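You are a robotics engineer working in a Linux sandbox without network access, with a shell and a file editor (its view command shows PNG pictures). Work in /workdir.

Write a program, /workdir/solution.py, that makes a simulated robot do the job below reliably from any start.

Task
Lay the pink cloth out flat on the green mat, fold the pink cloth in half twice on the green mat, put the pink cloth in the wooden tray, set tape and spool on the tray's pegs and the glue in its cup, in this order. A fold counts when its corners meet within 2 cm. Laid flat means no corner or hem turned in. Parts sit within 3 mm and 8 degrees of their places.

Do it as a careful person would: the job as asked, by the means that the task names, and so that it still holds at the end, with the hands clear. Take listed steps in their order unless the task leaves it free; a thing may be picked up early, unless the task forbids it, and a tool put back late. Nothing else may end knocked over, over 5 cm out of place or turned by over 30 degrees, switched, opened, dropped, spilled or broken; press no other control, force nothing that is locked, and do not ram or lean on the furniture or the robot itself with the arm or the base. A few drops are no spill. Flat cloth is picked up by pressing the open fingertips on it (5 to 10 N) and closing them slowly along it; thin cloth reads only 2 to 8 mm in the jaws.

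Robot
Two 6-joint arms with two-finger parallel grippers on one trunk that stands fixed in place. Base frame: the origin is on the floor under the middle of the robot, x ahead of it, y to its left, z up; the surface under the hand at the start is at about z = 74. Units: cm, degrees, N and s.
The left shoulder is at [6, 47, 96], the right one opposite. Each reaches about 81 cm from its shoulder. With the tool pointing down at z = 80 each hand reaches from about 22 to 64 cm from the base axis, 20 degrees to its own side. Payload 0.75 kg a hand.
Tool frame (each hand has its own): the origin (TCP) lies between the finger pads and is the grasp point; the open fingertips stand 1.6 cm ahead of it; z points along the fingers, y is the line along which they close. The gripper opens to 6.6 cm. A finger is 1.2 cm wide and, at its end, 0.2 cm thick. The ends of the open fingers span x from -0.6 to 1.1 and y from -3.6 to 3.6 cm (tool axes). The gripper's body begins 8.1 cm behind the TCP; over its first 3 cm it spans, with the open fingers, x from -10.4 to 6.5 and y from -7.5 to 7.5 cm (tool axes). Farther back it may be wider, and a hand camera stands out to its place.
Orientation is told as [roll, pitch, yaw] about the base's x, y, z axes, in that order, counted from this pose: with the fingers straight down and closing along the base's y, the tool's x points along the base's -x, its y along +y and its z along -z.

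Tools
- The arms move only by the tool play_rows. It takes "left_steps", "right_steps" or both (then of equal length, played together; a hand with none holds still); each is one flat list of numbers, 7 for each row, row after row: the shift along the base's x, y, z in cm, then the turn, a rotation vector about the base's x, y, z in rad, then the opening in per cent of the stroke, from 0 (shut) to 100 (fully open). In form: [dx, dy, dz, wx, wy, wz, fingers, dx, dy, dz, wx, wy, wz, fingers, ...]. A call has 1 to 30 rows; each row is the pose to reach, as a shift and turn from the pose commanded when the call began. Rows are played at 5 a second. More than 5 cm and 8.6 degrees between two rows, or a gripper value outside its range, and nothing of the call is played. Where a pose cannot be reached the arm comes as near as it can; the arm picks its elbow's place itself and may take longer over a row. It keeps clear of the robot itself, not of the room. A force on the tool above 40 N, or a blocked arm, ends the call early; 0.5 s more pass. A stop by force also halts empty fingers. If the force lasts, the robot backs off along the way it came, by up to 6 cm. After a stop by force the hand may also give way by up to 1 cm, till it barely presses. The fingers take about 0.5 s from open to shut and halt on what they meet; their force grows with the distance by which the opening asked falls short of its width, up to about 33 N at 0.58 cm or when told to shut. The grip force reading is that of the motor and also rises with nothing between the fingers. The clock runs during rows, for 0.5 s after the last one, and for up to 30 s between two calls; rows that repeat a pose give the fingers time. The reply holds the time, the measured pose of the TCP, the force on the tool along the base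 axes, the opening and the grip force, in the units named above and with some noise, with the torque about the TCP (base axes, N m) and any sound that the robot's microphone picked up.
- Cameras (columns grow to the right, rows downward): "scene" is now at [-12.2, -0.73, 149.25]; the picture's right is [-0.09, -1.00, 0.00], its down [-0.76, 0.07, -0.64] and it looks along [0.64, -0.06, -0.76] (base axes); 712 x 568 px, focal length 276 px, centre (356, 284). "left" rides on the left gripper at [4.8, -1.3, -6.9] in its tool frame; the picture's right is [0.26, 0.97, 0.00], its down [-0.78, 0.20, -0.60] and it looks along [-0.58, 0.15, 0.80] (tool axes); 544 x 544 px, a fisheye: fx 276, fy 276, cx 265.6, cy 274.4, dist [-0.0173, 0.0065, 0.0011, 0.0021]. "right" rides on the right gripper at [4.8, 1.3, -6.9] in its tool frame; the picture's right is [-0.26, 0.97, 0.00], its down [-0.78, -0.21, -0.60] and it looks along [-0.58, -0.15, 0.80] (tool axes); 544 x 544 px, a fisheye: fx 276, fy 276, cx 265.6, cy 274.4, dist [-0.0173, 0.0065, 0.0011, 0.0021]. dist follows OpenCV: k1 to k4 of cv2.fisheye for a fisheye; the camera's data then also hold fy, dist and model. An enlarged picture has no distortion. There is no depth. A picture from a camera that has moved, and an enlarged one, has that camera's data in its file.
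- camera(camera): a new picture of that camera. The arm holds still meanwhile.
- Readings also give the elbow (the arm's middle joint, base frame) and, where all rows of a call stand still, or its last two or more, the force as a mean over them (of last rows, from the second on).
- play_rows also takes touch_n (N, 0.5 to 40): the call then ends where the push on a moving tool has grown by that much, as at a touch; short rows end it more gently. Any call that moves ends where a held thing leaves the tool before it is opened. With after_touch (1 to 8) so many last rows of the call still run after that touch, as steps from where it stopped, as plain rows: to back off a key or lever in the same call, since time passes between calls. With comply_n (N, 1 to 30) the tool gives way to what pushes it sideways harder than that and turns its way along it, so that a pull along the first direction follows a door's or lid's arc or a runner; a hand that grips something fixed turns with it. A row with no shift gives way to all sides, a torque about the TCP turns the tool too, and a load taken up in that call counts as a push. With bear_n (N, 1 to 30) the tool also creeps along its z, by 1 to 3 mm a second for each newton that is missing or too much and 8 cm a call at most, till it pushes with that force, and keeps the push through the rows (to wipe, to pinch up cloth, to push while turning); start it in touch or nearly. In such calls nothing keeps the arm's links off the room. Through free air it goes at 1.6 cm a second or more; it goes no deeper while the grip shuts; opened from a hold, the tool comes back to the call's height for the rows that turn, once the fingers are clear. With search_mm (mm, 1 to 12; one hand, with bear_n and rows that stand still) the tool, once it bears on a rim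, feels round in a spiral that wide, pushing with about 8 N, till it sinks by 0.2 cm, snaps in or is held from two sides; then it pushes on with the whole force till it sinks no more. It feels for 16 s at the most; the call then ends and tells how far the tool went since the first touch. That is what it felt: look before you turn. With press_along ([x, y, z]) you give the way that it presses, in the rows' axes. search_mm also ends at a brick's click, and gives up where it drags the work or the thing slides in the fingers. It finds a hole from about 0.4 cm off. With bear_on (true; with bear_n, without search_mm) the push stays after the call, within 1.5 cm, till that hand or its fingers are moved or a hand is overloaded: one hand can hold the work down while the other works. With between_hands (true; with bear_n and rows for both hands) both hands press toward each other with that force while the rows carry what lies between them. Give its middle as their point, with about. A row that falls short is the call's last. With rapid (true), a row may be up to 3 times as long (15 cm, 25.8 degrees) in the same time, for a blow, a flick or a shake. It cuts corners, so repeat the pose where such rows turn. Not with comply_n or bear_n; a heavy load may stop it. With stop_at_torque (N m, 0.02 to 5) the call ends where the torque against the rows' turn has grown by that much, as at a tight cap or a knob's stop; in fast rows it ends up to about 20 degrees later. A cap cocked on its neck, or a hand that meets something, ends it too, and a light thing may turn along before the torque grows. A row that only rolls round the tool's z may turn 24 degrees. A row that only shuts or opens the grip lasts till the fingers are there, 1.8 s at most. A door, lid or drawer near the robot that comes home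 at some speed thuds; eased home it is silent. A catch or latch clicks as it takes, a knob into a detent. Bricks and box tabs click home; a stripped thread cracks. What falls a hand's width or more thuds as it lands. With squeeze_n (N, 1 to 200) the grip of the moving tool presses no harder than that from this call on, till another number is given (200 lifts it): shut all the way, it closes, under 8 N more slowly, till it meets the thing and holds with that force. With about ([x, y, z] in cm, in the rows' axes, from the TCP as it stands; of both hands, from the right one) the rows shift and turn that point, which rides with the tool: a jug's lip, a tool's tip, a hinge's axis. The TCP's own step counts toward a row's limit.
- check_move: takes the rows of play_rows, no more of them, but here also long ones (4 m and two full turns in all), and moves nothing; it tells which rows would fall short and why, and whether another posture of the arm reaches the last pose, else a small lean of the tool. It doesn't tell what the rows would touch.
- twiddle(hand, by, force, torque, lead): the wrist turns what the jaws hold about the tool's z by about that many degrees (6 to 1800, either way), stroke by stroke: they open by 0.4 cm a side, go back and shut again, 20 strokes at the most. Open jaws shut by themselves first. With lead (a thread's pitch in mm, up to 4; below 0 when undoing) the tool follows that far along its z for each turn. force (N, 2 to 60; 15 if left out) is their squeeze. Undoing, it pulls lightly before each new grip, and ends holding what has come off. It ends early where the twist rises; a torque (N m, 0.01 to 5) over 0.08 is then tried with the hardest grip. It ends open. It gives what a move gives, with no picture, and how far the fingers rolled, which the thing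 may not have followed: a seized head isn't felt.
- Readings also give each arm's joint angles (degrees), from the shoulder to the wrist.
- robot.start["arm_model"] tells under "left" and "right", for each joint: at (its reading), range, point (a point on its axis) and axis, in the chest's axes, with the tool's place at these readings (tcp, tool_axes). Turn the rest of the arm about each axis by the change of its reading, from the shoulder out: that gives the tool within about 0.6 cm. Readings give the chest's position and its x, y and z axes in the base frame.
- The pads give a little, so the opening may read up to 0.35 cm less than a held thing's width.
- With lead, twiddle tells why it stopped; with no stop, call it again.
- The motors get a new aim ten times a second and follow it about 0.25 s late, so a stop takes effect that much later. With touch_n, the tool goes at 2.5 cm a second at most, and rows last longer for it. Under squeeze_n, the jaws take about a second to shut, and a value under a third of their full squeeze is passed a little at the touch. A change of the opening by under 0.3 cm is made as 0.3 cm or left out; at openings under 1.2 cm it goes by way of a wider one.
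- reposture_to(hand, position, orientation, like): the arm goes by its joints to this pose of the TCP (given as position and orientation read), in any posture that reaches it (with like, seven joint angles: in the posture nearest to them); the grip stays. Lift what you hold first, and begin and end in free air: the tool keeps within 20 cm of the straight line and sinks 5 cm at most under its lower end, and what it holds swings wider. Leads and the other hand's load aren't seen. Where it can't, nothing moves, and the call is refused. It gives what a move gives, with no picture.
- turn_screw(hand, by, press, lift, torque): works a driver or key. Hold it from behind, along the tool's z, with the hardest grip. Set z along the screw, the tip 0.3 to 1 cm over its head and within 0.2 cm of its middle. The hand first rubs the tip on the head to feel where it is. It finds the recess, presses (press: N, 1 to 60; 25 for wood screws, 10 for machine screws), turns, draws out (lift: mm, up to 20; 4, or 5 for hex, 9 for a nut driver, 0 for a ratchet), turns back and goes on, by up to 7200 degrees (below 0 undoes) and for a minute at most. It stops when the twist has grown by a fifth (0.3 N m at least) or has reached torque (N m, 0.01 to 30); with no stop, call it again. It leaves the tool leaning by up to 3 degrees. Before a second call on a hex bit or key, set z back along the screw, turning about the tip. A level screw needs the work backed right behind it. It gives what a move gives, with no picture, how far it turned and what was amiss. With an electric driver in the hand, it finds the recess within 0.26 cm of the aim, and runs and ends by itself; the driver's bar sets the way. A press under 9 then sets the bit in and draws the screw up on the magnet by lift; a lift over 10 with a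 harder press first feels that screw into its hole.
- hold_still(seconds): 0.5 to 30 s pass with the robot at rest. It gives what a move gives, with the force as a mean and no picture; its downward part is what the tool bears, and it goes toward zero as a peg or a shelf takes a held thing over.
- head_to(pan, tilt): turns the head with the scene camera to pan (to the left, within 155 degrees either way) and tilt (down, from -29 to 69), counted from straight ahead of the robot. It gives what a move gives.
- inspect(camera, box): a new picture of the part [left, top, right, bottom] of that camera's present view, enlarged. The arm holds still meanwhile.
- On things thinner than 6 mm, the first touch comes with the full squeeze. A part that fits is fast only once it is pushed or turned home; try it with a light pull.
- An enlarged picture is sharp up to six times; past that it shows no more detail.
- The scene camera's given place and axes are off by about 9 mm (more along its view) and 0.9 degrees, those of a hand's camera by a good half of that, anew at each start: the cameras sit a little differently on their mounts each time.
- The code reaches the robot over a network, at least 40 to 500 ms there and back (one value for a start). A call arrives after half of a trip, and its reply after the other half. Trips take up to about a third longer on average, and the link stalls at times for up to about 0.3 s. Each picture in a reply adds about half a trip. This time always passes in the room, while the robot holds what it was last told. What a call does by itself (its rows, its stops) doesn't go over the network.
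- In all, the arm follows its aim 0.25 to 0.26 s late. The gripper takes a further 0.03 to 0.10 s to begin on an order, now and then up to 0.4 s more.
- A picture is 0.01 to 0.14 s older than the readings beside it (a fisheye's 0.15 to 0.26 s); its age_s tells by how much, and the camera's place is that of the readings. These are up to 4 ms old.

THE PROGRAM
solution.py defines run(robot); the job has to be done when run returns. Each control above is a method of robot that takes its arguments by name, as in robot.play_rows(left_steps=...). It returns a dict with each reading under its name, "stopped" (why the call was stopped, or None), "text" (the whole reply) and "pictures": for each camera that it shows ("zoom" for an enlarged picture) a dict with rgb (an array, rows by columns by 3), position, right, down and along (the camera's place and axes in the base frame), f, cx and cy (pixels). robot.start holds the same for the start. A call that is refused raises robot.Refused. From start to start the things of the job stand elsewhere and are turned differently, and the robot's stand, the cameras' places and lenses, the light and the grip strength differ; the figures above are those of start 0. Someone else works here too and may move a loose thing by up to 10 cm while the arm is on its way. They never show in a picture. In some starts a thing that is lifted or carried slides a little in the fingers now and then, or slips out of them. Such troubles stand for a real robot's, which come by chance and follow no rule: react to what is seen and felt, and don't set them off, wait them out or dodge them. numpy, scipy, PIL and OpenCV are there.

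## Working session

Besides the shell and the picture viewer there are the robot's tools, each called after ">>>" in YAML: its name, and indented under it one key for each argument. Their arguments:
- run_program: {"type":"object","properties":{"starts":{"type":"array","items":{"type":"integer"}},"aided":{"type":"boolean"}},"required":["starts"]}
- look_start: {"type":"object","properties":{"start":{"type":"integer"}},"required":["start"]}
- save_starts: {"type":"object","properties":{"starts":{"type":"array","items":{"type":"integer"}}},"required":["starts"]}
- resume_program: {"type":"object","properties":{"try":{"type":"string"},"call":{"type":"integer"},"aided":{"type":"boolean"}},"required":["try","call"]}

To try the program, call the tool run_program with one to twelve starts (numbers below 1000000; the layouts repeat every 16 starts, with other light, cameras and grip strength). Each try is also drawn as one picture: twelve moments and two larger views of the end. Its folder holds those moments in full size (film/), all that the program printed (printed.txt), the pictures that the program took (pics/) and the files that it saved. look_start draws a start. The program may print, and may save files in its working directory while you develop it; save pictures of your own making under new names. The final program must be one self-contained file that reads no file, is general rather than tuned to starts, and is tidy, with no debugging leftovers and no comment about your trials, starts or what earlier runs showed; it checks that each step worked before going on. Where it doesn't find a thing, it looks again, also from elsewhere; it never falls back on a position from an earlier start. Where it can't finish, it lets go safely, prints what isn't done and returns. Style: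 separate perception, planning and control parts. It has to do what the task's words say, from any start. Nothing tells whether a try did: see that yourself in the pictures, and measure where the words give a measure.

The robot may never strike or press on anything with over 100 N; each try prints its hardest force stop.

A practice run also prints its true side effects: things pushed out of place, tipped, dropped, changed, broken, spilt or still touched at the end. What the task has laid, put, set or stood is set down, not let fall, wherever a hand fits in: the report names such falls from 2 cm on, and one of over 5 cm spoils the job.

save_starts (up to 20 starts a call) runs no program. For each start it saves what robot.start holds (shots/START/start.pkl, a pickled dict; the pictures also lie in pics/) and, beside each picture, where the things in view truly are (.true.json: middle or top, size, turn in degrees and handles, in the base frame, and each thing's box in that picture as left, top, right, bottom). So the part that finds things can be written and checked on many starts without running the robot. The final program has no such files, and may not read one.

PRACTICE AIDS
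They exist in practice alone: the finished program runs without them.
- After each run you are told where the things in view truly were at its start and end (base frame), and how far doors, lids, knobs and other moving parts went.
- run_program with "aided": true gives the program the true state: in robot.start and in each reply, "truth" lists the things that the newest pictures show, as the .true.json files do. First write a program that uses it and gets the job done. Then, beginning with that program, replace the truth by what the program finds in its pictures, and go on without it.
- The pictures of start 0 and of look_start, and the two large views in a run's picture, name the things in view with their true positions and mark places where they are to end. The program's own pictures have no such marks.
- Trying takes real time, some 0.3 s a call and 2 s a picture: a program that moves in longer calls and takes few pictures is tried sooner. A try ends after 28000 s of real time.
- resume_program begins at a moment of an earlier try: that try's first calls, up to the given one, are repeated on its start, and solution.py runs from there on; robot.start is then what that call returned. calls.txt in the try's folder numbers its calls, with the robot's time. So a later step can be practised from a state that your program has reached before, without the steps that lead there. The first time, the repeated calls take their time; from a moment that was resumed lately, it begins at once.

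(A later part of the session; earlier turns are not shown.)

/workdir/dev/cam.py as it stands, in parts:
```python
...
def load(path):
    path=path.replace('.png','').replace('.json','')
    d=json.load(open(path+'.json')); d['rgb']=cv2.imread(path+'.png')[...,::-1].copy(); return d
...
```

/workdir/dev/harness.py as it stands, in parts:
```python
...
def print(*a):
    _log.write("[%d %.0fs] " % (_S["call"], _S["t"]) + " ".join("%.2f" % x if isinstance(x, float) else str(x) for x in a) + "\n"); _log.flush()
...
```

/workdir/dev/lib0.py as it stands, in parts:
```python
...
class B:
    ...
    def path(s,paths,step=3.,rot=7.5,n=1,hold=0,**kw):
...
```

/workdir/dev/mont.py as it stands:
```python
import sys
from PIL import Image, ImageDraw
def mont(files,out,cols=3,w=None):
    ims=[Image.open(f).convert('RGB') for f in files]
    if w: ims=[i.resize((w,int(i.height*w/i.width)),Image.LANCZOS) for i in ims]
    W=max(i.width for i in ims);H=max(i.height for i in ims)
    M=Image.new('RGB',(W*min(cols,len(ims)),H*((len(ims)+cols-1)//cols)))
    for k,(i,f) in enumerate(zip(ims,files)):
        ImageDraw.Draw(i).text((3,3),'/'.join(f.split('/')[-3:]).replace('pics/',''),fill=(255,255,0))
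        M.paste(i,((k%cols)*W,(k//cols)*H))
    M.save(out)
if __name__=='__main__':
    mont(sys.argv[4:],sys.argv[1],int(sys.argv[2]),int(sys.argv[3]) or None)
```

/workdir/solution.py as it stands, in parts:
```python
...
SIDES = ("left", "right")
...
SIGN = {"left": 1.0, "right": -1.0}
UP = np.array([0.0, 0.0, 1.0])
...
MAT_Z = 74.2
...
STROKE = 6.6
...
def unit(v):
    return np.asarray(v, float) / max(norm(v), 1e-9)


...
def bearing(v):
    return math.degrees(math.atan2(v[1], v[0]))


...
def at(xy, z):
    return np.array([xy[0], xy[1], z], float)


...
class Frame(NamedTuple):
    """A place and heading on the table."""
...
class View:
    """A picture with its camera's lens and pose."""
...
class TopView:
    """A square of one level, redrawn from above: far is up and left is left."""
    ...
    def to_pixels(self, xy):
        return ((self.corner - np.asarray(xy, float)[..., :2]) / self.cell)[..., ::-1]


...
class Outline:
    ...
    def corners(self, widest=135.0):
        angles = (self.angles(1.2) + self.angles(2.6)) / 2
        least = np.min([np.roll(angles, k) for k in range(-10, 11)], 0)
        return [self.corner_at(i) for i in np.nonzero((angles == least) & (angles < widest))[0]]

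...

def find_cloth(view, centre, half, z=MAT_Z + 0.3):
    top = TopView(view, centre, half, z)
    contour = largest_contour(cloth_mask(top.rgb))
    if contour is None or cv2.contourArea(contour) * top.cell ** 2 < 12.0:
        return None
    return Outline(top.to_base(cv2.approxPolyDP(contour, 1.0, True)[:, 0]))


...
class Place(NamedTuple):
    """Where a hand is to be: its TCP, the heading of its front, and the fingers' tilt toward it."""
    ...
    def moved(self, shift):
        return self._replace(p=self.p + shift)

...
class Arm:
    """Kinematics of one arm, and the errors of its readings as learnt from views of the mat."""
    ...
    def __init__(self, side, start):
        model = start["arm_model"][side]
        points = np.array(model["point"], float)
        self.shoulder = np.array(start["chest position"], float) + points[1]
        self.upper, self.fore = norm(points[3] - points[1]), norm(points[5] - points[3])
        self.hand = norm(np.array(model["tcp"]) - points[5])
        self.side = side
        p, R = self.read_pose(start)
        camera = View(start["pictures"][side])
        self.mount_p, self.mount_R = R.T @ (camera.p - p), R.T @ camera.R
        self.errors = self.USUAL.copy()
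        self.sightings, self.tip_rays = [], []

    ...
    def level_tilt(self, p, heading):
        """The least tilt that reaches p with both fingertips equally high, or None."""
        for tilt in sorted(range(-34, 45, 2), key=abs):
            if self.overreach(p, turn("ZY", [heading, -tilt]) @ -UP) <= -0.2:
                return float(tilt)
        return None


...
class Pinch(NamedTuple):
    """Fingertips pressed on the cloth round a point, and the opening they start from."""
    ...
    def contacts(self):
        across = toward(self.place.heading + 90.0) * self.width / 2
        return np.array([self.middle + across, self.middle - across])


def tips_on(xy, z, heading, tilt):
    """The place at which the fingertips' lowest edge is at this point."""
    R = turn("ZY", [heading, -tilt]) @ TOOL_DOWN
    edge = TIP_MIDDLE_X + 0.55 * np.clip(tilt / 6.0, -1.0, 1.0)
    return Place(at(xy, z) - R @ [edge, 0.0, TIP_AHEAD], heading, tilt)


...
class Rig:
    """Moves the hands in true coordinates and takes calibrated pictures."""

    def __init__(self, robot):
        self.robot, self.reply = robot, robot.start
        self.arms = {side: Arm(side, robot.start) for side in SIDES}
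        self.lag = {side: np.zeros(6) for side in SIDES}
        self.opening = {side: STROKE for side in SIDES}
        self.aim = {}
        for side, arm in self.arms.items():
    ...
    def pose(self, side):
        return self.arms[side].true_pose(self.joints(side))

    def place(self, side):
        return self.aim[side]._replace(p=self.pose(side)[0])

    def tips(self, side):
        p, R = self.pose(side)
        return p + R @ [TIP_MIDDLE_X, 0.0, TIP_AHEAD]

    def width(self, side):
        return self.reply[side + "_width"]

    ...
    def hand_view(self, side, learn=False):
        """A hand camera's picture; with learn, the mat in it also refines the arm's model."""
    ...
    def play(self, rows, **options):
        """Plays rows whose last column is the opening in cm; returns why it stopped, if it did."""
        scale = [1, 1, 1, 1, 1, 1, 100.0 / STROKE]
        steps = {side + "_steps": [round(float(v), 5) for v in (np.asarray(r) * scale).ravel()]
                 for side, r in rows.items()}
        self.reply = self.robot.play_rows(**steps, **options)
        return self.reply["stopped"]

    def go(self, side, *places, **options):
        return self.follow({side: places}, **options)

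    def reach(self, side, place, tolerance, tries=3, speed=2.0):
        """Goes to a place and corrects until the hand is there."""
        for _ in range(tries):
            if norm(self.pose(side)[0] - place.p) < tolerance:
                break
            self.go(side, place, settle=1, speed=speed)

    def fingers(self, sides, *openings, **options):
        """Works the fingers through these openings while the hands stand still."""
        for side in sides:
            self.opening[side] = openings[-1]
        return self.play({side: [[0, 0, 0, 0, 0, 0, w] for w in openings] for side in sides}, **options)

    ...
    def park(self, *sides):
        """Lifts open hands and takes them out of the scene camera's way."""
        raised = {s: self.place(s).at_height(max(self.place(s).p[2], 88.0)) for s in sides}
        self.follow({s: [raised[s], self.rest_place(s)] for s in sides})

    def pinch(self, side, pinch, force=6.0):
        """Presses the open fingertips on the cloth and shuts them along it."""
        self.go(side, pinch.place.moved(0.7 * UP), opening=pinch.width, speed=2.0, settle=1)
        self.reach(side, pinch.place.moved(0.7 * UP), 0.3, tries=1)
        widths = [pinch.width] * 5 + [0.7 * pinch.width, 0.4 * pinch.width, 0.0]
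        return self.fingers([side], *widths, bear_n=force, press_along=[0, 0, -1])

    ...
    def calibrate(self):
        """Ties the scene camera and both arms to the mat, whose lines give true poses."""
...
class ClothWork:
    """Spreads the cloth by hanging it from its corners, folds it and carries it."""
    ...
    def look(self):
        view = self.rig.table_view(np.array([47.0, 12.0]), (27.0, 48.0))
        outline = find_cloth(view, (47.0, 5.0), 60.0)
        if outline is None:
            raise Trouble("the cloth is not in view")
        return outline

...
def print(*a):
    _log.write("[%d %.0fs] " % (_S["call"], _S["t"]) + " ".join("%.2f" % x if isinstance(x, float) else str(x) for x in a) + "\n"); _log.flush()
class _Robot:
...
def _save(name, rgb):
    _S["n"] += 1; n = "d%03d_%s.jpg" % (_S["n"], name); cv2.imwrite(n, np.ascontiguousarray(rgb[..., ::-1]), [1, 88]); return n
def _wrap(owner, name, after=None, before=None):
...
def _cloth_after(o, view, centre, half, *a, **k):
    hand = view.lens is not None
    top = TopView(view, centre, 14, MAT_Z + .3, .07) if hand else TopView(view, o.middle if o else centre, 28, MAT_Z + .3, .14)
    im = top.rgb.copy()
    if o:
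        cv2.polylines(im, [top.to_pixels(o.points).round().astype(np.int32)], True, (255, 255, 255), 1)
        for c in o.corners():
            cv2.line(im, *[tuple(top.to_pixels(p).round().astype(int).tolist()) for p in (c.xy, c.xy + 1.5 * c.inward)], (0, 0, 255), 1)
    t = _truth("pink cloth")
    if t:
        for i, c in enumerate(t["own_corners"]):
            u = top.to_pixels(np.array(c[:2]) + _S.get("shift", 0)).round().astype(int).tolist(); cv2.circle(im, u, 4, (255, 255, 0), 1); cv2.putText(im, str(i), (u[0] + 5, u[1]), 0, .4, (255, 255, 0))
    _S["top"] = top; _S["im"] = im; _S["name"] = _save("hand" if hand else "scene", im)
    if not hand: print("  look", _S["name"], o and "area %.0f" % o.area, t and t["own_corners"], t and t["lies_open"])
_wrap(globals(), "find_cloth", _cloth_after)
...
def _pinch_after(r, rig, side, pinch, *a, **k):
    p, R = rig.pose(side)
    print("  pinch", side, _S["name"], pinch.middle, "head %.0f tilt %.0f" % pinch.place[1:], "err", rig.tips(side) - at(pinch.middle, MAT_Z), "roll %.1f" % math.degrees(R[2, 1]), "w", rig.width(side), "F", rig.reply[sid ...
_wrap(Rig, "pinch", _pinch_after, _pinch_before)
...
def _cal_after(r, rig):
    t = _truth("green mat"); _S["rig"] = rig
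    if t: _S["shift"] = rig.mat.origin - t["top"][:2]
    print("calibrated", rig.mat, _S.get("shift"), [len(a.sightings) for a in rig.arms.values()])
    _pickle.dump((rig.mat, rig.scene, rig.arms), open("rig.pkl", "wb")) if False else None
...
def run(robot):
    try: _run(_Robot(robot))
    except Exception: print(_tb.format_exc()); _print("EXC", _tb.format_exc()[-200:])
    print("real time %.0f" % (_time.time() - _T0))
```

View /tmp/m.png

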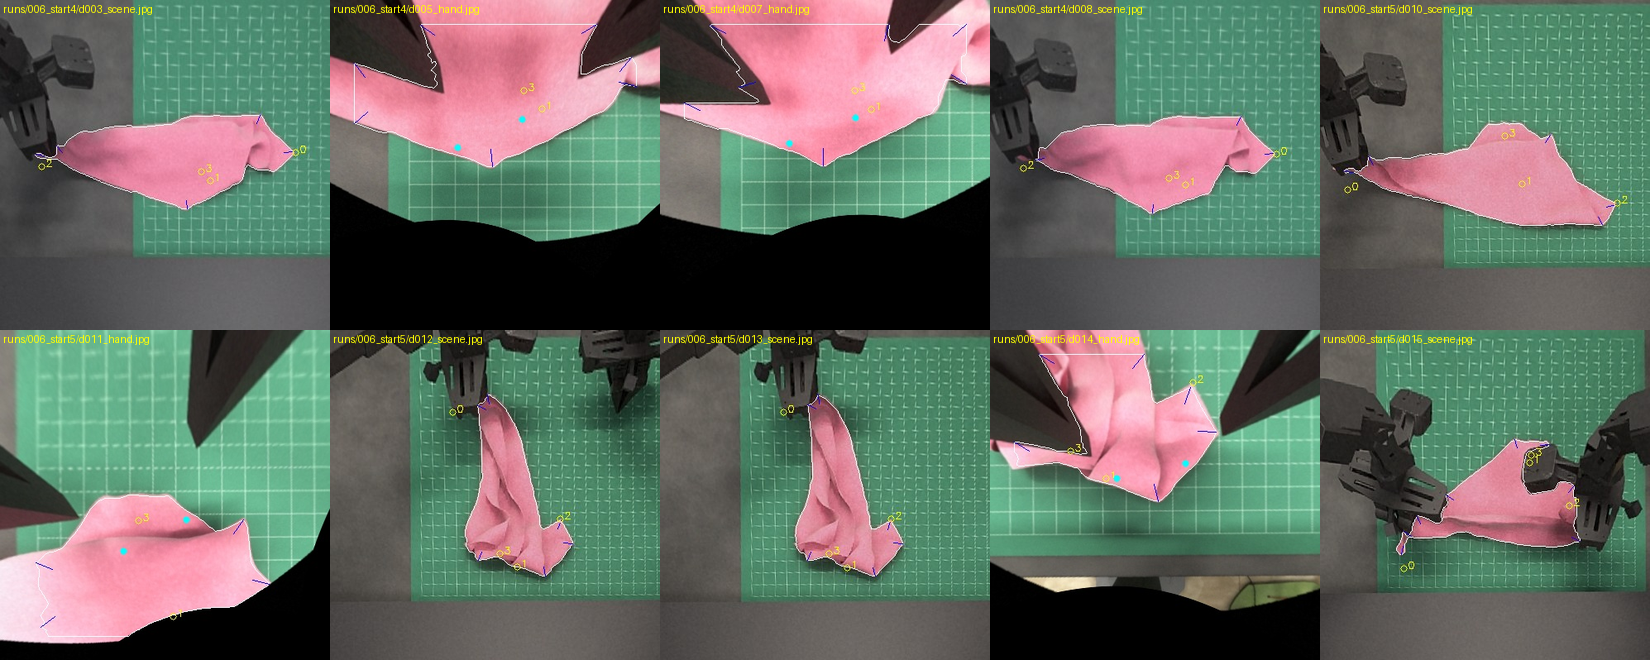

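```bash
cd /workdir; ls runs/006_start3 runs/006_start3/pics | head -80 | tr '\n' ' '; cat runs/006_start3/pics/$(ls runs/006_start3/pics | grep json | sed -n 6p); cat dev/a6.py; python3 - <<'E'
import pickle
s=pickle.load(open('/workdir/shots/3/start.pkl','rb'))
print(s['arm_model']['left'])
E
```

```text
runs/006_start3: calls.txt d001_scene.jpg d002_hand.jpg d003_scene.jpg d004_scene.jpg d005_hand.jpg d006_scene.jpg d007_scene.jpg d008_hand.jpg d009_scene.jpg d010_hand.jpg d011_scene.jpg d012_hand.jpg d013_scene.jpg d014_scene.jpg d015_hand.jpg d016_scene.jpg d017_scene.jpg film film.png log.txt pics printed.txt solution.py  runs/006_start3/pics: 000_left.json 000_left.png 000_right.json 000_right.png 000_scene.json 000_scene.png 002_scene.json 002_scene.png 003_zoom.json 003_zoom.png 005_left.json 005_left.png 006_right.json 006_right.png 009_left.json 009_left.png 010_right.json 010_right.png 013_left.json 013_left.png 014_right.json 014_right.png 016_left.json 016_left.png 017_right.json 017_right.png 020_zoom.json 020_zoom.png 022_left.json 022_left.png 031_zoom.json 031_zoom.png 035_zoom.json 035_zoom.png 038_right.json 038_right.png 047_zoom.json 047_zoom.png 048_zoom.json 048_zoom.png 051_left.json 051_left.png 053_zoom.json 053_zoom.png 056_left.json 056_left.png 058_zoom.json 058_zoom.png 062_left.json 062_left.png 072_zoom.json 072_zoom.png 077_zoom.json {"position": [29.14, 9.76, 94.47], "right": [0.6671, 0.745, 0.0035], "down": [0.5985, -0.5387, 0.5929], "along": [0.4436, -0.3934, -0.8053], "f": 276.0, "cx": 265.6, "cy": 274.4, "fy": 276.0, "dist": [-0.0173, 0.0065, 0.0011, 0.0021], "model": "fisheye", "age_s": 0.252}import pickle,time,json
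exec(open('/workdir/src/10_base.py').read()+open('/workdir/src/40_arm.py').read())
np.set_printoptions(precision=2,suppress=True,linewidth=200,floatmode='fixed',sign=' ')
for s in (3,5,8):
    m,z,log,am=pickle.load(open(f'/workdir/runs/004_start{s}/cal.pkl','rb')); st=pickle.load(open(f'/workdir/shots/{s}/start.pkl','rb'))
    v=View(z); mat=find_mat(v); R,ph,h=fit_grid(v,mat.yaw,False)
    v2=v.posed(at(v.p,MAT_Z+h),turn('z',mat.yaw)@R); mat2=find_mat(v2); d=wrap(ph-Frame(mat2.origin,mat.yaw).to_local(v.p),2)
    print(s,m,mat,mat2,d,np.degrees(turn_vector(v2.R@v.R.T)),v2.p-v.p)
    mat=Frame(mat2.origin-d,mat.yaw)
    for H in SIDES:
        a=Arm(H,st); L=[(View(p),l) for hd,l,p in log if hd==H]; T=time.time()
        loc=[locate_on_mat(v,mat) for v,l in L]
        for i in (0,3,7,9): a.learn_fingertips(L[i][0]); a.learn(L[i][0],loc[i])
        e=np.array([np.r_[a.corrected(v).p-k.p,np.degrees(turn_vector(a.corrected(v).R@k.R.T))] for (v,l),k in zip(L,loc)])
        p,R=a.true_pose(a.inverse(*a.read_pose(L[14][1])))
        tz=min((p+R@[x,y,1.6])[2] for x in(-.2,.93) for y in (-3.4,3.4))
        print('  ',H,'max',np.abs(e).max(0),'tipz %.2f'%tz,np.degrees(a.errors[:9]),a.errors[9:15],np.degrees(a.errors[15:]),'%.1fs'%(time.time()-T), np.abs(np.array(a.tip_rays)-np.median(a.tip_rays,0)).max()*276)
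{'at': [57.1, 40.45, 0.0, 46.95, 0.05, 93.69, 56.75], 'range': [[-175.0, 175.0], [-104.0, 70.0], [0.0, 0.0], [2.0, 178.0], [-175.0, 175.0], [-105.0, 126.0], [-175.0, 175.0]], 'point': [[6.0, 47.0, -4.8], [6.0, 47.0, 0.0], [6.0, 47.0, 0.0], [19.03, 26.85, 18.97], [29.89, 10.08, 19.88], [35.31, 1.69, 20.33], [35.2, 1.86, 9.86]], 'axis': [[0.0, 0.0, -1.0], [0.8396, 0.5432, 0.0], [0.0, 0.0, 0.0], [0.8396, 0.5432, 0.0], [-0.5427, 0.8387, -0.0454], [0.8396, 0.5432, -0.0009], [0.0111, -0.0155, 0.9998]], 'slides': [False, False, False, False, False, False, False], 'tcp': [35.1, 2.0, 0.36], 'tool_axes': [[-0.9999, 0.0053, 0.0104], [0.0054, 0.9999, 0.0154], [-0.0103, 0.0155, -0.9998]]}
```

```bash
cd /workdir; cat > dev/harness.py <<'E'


# ======================================================================== dev harness
import time as _time, pickle as _pickle, traceback as _tb, os as _os, glob as _glob
np.set_printoptions(precision=1, suppress=True, linewidth=250)
_log = open("log.txt", "a")
_T0 = _time.time()
_S = {"t": 0.0, "n": 0, "call": 0, "pic": 0}
_print = print
_START = _os.getcwd().split("start")[-1]
def print(*a):
    _log.write("[%d %.0fs] " % (_S["call"], _S["t"]) + " ".join("%.2f" % x if isinstance(x, float) else str(x) for x in a) + "\n"); _log.flush()
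class _Robot:
    def __init__(s, r): s._r = r; s.start = r.start; s.Refused = r.Refused
    def __getattr__(s, n):
        f = getattr(s._r, n)
        def g(**k):
            r = f(**k); _S["call"] += 1; _S["t"] = r.get("t", _S["t"])
            if r.get("stopped"): print("   STOP", r["stopped"])
            if n == "play_rows":
                x = [l for l in r["text"].split("\n") if not l.startswith(("left", "right", "chest", "head", "t:", "stop"))]
                if x: print("   TEXT", x)
            if r.get("pictures"):
                _S["truth"] = r.get("truth") or []
            return r
        return g
def _truth(name):
    x = [t for t in _S.get("truth", []) if t["name"] == name]
    return x[-1] if x else None
def _save(name, rgb):
    _S["n"] += 1; n = "d%03d_%s.jpg" % (_S["n"], name); cv2.imwrite(n, np.ascontiguousarray(rgb[..., ::-1]), [1, 88]); return n
def _wrap(owner, name, after=None, before=None):
    if not (name in owner if isinstance(owner, dict) else hasattr(owner, name)): return
    f = owner[name] if isinstance(owner, dict) else getattr(owner, name)
    def g(*a, **k):
        if before: before(*a, **k)
        r = f(*a, **k)
        if after: after(r, *a, **k)
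        return r
    if isinstance(owner, dict): owner[name] = g
    else: setattr(owner, name, g)
def _dump(rig, path="state.pkl"):
    _pickle.dump(dict(arms={s: a.__dict__ for s, a in rig.arms.items()}, mat=tuple(rig.mat), scene=rig.scene.__dict__, shift=_S.get("shift", 0), empty=getattr(rig, "empty", None)), open(path, "wb"))
def _restore(robot, run):
    d = _pickle.load(open("/workdir/runs/%s_start%s/state.pkl" % (run, _START), "rb"))
    rig = Rig.__new__(Rig); rig.robot = robot; rig.reply = robot.hold_still(seconds=0.5); rig.arms = {}
    for s in SIDES:
        rig.arms[s] = Arm.__new__(Arm); rig.arms[s].__dict__.update(d["arms"][s])
    rig.mat = Frame(*d["mat"]); rig.scene = View.__new__(View); rig.scene.__dict__.update(d["scene"]); _S["shift"] = d["shift"]
    rig.empty = d.get("empty") or {s: 0.0 for s in SIDES}
    rig.lag = {s: np.zeros(6) for s in SIDES}; rig.opening = {s: rig.width(s) if rig.width(s) > 1.0 else 0.0 for s in SIDES}; rig.aim = {}
    for s in SIDES:
        rig.opening[s] = min(rig.opening[s], STROKE); p, R = rig.pose(s); rig.aim[s] = Place(p, bearing(R[:, 1]) - 90.0)
    _S["rig"] = rig
    return rig
def _cloth_after(o, view, centre, half, *a, **k):
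    hand = view.lens is not None
    top = TopView(view, centre, 14, MAT_Z + .3, .07) if hand else TopView(view, o.middle if o else centre, 30, MAT_Z + .3, .15)
    im = top.rgb.copy()
    if o:
        cv2.polylines(im, [top.to_pixels(o.points).round().astype(np.int32)], True, (255, 255, 255), 1)
        for c in o.corners():
            cv2.line(im, *[tuple(top.to_pixels(p).round().astype(int).tolist()) for p in (c.xy, c.xy + 1.5 * c.inward)], (0, 0, 255), 1)
    t = _truth("pink cloth")
    if t:
        for i, c in enumerate(t["own_corners"]):
            u = top.to_pixels(np.array(c[:2]) + _S.get("shift", 0)).round().astype(int).tolist(); cv2.circle(im, u, 4, (255, 255, 0), 1); cv2.putText(im, str(i), (u[0] + 5, u[1]), 0, .4, (255, 255, 0))
    _S["top"] = top; _S["im"] = im; _S["name"] = _save("hand" if hand else "scene", im)
    if not hand: print("  look", _S["name"], o and "area %.0f" % o.area, t and t["own_corners"], t and t["lies_open"])
_wrap(globals(), "find_cloth", _cloth_after)
def _pinch_before(rig, side, pinch, *a, **k):
    if "im" not in _S: return
    for c in pinch.contacts(): cv2.circle(_S["im"], _S["top"].to_pixels(c).round().astype(int).tolist(), 4, (0, 255, 255), -1)
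    cv2.imwrite(_S["name"], np.ascontiguousarray(_S["im"][..., ::-1]))
def _pinch_after(r, rig, side, pinch, *a, **k):
    p, R = rig.pose(side)
    print("  pinch", side, _S.get("name"), pinch.middle, "head %.0f tilt %.0f" % pinch.place[1:], "err", rig.tips(side) - at(pinch.middle, MAT_Z), "roll %.1f" % math.degrees(R[2, 1]), "w", rig.width(side), "F", rig.reply[side + "_wrist_force"])
_wrap(Rig, "pinch", _pinch_after, _pinch_before)
def _cal_after(r, rig):
    t = _truth("green mat"); _S["rig"] = rig
    if t: _S["shift"] = rig.mat.origin - t["top"][:2]
    print("calibrated", rig.mat, _S.get("shift"), [len(a.sightings) for a in rig.arms.values()], getattr(rig, "empty", None)); _dump(rig)
_wrap(Rig, "calibrate", _cal_after)
if _os.path.exists("/workdir/dev/hooks.py"): exec(open("/workdir/dev/hooks.py").read())
_run = run
def run(robot):
    try: _run(_Robot(robot))
    except Exception: print(_tb.format_exc()); _print("EXC", _tb.format_exc()[-200:])
    if "rig" in _S: _dump(_S["rig"])
    print("real time %.0f" % (_time.time() - _T0))
E
cat > dev/load.py <<'E'
import glob,json,pickle,cv2,numpy as np
exec(''.join(open(f).read() for f in sorted(glob.glob('/workdir/src/*.py'))))
np.set_printoptions(precision=2,suppress=True,linewidth=200)
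def pic(path):
    d=json.load(open(path[:-4]+'.json')); d['rgb']=cv2.imread(path)[...,::-1]; return d
def save(path,rgb): cv2.imwrite(path,np.ascontiguousarray(rgb[...,::-1]))
def state(folder):
    d=pickle.load(open(folder+'/state.pkl','rb')); arms={}
    for s in SIDES: arms[s]=Arm.__new__(Arm); arms[s].__dict__.update(d['arms'][s])
    sc=View.__new__(View); sc.__dict__.update(d['scene'])
    return arms,Frame(*d['mat']),sc,d['shift']
E
cat > dev/b1.py <<'E'
exec(open('/workdir/dev/load.py').read())
for s,shift in ((3,(-0.9,0.8)),(1,(-0.2,0.7))):
    F=f'/workdir/runs/006_start{s}'; pics=sorted(glob.glob(F+'/pics/*.png'))[3:]
    st=pickle.load(open(f'/workdir/shots/{s}/start.pkl','rb'))
    class R:
        start=st
        def camera(self,camera): return {'pictures':{camera:pic(pics.pop(0))}}
        def inspect(self,**k): return {'pictures':{'zoom':pic(pics.pop(0))}}
        def play_rows(self,**k): return dict(st,stopped=None)
    rig=Rig(R()); rig.calibrate(); print(rig.mat,[len(a.sightings) for a in rig.arms.values()], rig.arms['left'].hand)
    pickle.dump(dict(arms={s: a.__dict__ for s, a in rig.arms.items()}, mat=tuple(rig.mat), scene=rig.scene.__dict__, shift=np.array(shift)), open(F+'/state.pkl', "wb"))
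E
python3 dev/b1.py
cat > dev/r2.py <<'E'
def run(robot):
    rig=_restore(robot,"006"); work=ClothWork(rig)
    rig.fingers(SIDES,0.0); print("empty",[rig.width(s) for s in SIDES]); rig.fingers(SIDES,STROKE)
    trials=[("left","along",4.5,1.2,6,3,47),("right","along",3.0,1.2,6,3,44),("left","along",2.0,1.2,6,3,42),("right","along",3.0,1.2,4,1,48),
            ("left","across",3.5,-0.8,6,3,50),("right","across",3.0,0.4,6,3,42),("left","across",5.5,-1.0,6,1,45),("right","across",2.2,-0.7,5,1,47),
            ("left","along",3.0,0.8,9,1,40),("right","along",4.5,1.0,3,1,45)]
    for side,kind,w,inset,force,steps,x in trials:
        s=SIGN[side]; o=work.look(); arm=rig.arms[side]
        def plan(o):
            P=o.points; i=int(np.argmin(np.abs(P[:,0]-x)*5-s*P[:,1])); d=unit(P[(i+12)%len(P)]-P[i-12]); n=np.array([-d[1],d[0]])
            if kind=="along": head=bearing(n); mid=P[i]+n*inset
            else: head=bearing(n)+s*90; mid=P[i]+n*(inset+w/2)
            return Pinch(tips_on(mid,MAT_Z,head,arm.level_tilt(at(mid,MAT_Z+5),head) or 0.0),mid,w)
        p=plan(o); print("TRIAL",side,kind,w,inset,force,steps)
        rig.go(side,p.place.moved(14*UP),p.place.moved(7*UP),settle=1,opening=STROKE)
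        v=rig.hand_view(side); o2=find_cloth(v,p.middle,6.0); p2=plan(o2); print("  shift",p2.middle-p.middle)
        _pinch_before(rig,side,p)
        rig.go(side,p.place.moved(0.7*UP),opening=w,speed=2.0,settle=1); rig.reach(side,p.place.moved(0.7*UP),0.3,tries=1)
        e0=rig.tips(side)-at(p.middle,MAT_Z); t0=_S["t"]
        rig.fingers([side],*([w]*5+list(np.linspace(w,0,steps+1)[1:])),bear_n=force,press_along=[0,0,-1])
        print("  before",e0,"dt %.1f"%(_S["t"]-t0)); _pinch_after(None,rig,side,p)
        rig.go(side,rig.place(side).moved(5*UP),may_stop=True)
        print("  lifted w",rig.width(side),_save("lift",rig.hand_view(side).rgb))
        rig.go(side,p.place.moved(0.7*UP),speed=2.0,settle=1); t0=_S["t"]
        rig.fingers([side],0,0,0,0,w,bear_n=3,press_along=[0,0,-1]); print("  released",rig.tips(side)-at(p.middle,MAT_Z),"dt %.1f"%(_S["t"]-t0))
        rig.park(side)
    work.look()
E
cat src/*.py dev/r2.py dev/harness.py > solution.py; tail -3 runs/006_start3/calls.txt
```

```text
Frame(origin=array([48.11, -9.2 ]), yaw=0.939192403456417) [4, 4] 19.973509956940465
Frame(origin=array([43.81, -4.26]), yaw=0.9835183355217225) [4, 4] 19.972776471988062
70 160.0 s play_rows
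71 163.4 s play_rows
72 163.6 s inspect
```

>>> resume_program:
  try: "006_start3"
  call: 72
  aided: true

```text
start 3: the program ran to its end; ended at 363 s after 109 calls; force stops 0; side effects: none; picture: runs/007_start3/film.png
truly, at the start (base frame, cm): pink cloth middle [55.5, 30.5, 76.4], its own corners [[46.3, 37.8, 74.1], [49.5, 27.9, 76.2], [46.9, 21.9, 74.4], [62.0, 33.1, 77.7]], 19% lying open; green mat top [49.0, -10.0, 74.2], turned -90.0 degrees; wooden tray top [56.0, -47.0, 74.5], turned -90.0 degrees; narrow green tape roll middle [28.9, -39.4, 74.8], turned -175.0 degrees; copper wire spool middle [28.7, -46.6, 76.0], turned 172.0 degrees; small white glue bottle middle [39.8, -63.7, 78.7], turned 152.0 degrees; wooden tray middle [51.5, -47.0, 75.7], turned -90.0 degrees
truly, at the end (base frame, cm): pink cloth middle [43.6, 0.3, 74.7], its own corners [[57.9, 19.1, 74.1], [29.8, 14.2, 74.3], [26.3, -15.8, 74.3], [58.2, -15.8, 74.3]], 78% lying open; green mat top [49.0, -10.0, 74.2], turned -90.0 degrees; wooden tray top [56.0, -47.0, 74.5], turned -90.0 degrees; narrow green tape roll middle [28.9, -39.4, 74.8], turned -175.0 degrees; copper wire spool middle [28.7, -46.6, 76.0], turned 172.0 degrees; small white glue bottle middle [39.8, -63.7, 78.7], turned 152.0 degrees; wooden tray middle [51.5, -47.0, 75.7], turned -90.0 degrees
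```

```bash
cd /workdir; grep -v look runs/007_start3/log.txt | cut -c1-170; python3 dev/mont.py /tmp/m.png 5 330 runs/007_start3/d*lift.jpg runs/007_start3/d*scene.jpg
```

```text
[2 166s] empty [0.0, 0.0]
[4 168s] TRIAL left along 4.50 1.20 6 3
[6 172s]   shift [-0.1 -0.1]
[8 177s]   before [-0.2  0.2  0.8] dt 3.7
[8 177s]   pinch left d002_hand.jpg [47.2 15.5] head -82 tilt 0 err [-0.   0.  -0.1] roll 0.4 w 0.16 F [-4.0, 2.6, 9.4]
[10 179s]   lifted w 0.16 d003_lift.jpg
[12 182s]   released [ 0.2  0.5 -0. ] dt 2.0
[14 186s] TRIAL right along 3.00 1.20 6 3
[16 191s]   shift [0.  0.4]
[19 202s]   before [-0.2  0.2  0.7] dt 7.5
[19 202s]   pinch right d005_hand.jpg [ 43.8 -14.6] head 101 tilt 0 err [ 0.2  0.5 -0.6] roll -0.4 w 0.00 F [-2.5, -2.3, 8.9]
[21 203s]   lifted w 0.00 d006_lift.jpg
[23 206s]   released [ 0.1 -0.2 -0.3] dt 1.9
[25 211s] TRIAL left along 2.00 1.20 6 3
[27 215s]   shift [0.1 0. ]
[29 221s]   before [0.  0.3 0.7] dt 3.7
[29 221s]   pinch left d008_hand.jpg [42.1 15.2] head -81 tilt 0 err [ 0.2  0.2 -0.1] roll 0.7 w 0.00 F [-0.5, 0.4, 9.1]
[31 222s]   lifted w 0.00 d009_lift.jpg
[33 226s]   released [-0.2 -0.1 -0.1] dt 2.0
[35 229s] TRIAL right along 3.00 1.20 4 1
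[37 234s]   shift [-0.2  0.3]
[40 240s]   before [-0.2  0.3  0.7] dt 2.6
[40 240s]   pinch right d011_hand.jpg [ 47.6 -14.2] head 109 tilt 0 err [ 0.   0.6 -0.7] roll -0.8 w 0.00 F [-6.0, -7.0, 9.7]
[42 241s]   lifted w 0.00 d012_lift.jpg
[44 245s]   released [ 0.  -0.  -0.2] dt 1.9
[46 250s] TRIAL left across 3.50 -0.80 6 3
[48 254s]   shift [ 0.2 -0. ]
[51 259s]   before [ 0.5 -0.5  1. ] dt 2.6
[51 259s]   pinch left d014_hand.jpg [50.1 16.5] head 7 tilt 0 err [ 0.9 -0.8  0.6] roll -1.3 w 0.00 F [-2.0, 1.6, 2.8]
[53 260s]   lifted w 0.00 d015_lift.jpg
[55 264s]   released [0.2 0.1 0.2] dt 1.9
[57 268s] TRIAL right across 3.00 0.40 6 3
[59 272s]   shift [0.1 0.1]
[62 278s]   before [-0.1  0.1  0.6] dt 2.9
[62 278s]   pinch right d017_hand.jpg [ 41.7 -14.9] head 6 tilt 0 err [ 0.3  0.4 -0.6] roll 0.2 w 0.00 F [-4.6, -4.7, 2.2]
[64 279s]   lifted w 0.00 d018_lift.jpg
[66 283s]   released [ 0.1 -0.  -0.1] dt 2.0
[68 286s] TRIAL left across 5.50 -1.00 6 1
[70 290s]   shift [-0.  -0.1]
[72 294s]   before [-0.1  0.   0.7] dt 2.4
[72 294s]   pinch left d020_hand.jpg [45.2 15. ] head 8 tilt 0 err [ 0.  -0.3  0. ] roll -1.2 w 0.18 F [-3.1, 1.8, 9.4]
[74 296s]   lifted w 0.18 d021_lift.jpg
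[76 300s]   released [-0.3 -0.2  0.3] dt 2.1
[78 303s] TRIAL right across 2.20 -0.70 5 1
[80 307s]   shift [-0.1  0.1]
[83 312s]   before [-0.   0.   0.7] dt 2.1
[83 312s]   pinch right d023_hand.jpg [ 46.9 -13.9] head 11 tilt 0 err [ 0.1  0.1 -0.6] roll -0.2 w 0.00 F [-2.8, -2.0, 2.1]
[85 314s]   lifted w 0.00 d024_lift.jpg
[87 317s]   released [ 0.1 -0.1 -0.5] dt 2.0
[89 321s] TRIAL left along 3.00 0.80 9 1
[91 326s]   shift [-0.   0.2]
[93 335s]   before [-0.1 -0.1  0.8] dt 6.8
[93 335s]   pinch left d026_hand.jpg [40.  16.3] head -91 tilt 0 err [-0.  -0.5 -0.1] roll 0.5 w 0.32 F [-3.0, 1.9, 11.6]
[94 336s]    STOP stopped in row 2 (left hand): the held thing left the tool; the commanded pose is now the measured one
[95 336s]   lifted w 0.00 d027_lift.jpg
[97 340s]   released [-0.1  0.  -0. ] dt 1.9
[99 344s] TRIAL right along 4.50 1.00 3 1
[101 349s]   shift [0.1 0.3]
[103 354s]   before [-0.1 -0.1  0.6] dt 2.7
[103 354s]   pinch right d029_hand.jpg [ 44.9 -13.6] head 95 tilt 0 err [-0.2 -0.2 -0.6] roll 0.0 w 0.00 F [-1.8, -1.5, 2.5]
[105 355s]   lifted w 0.00 d030_lift.jpg
[107 358s]   released [-0.2  0.1 -0.4] dt 1.9
[109 363s] real time 839
```

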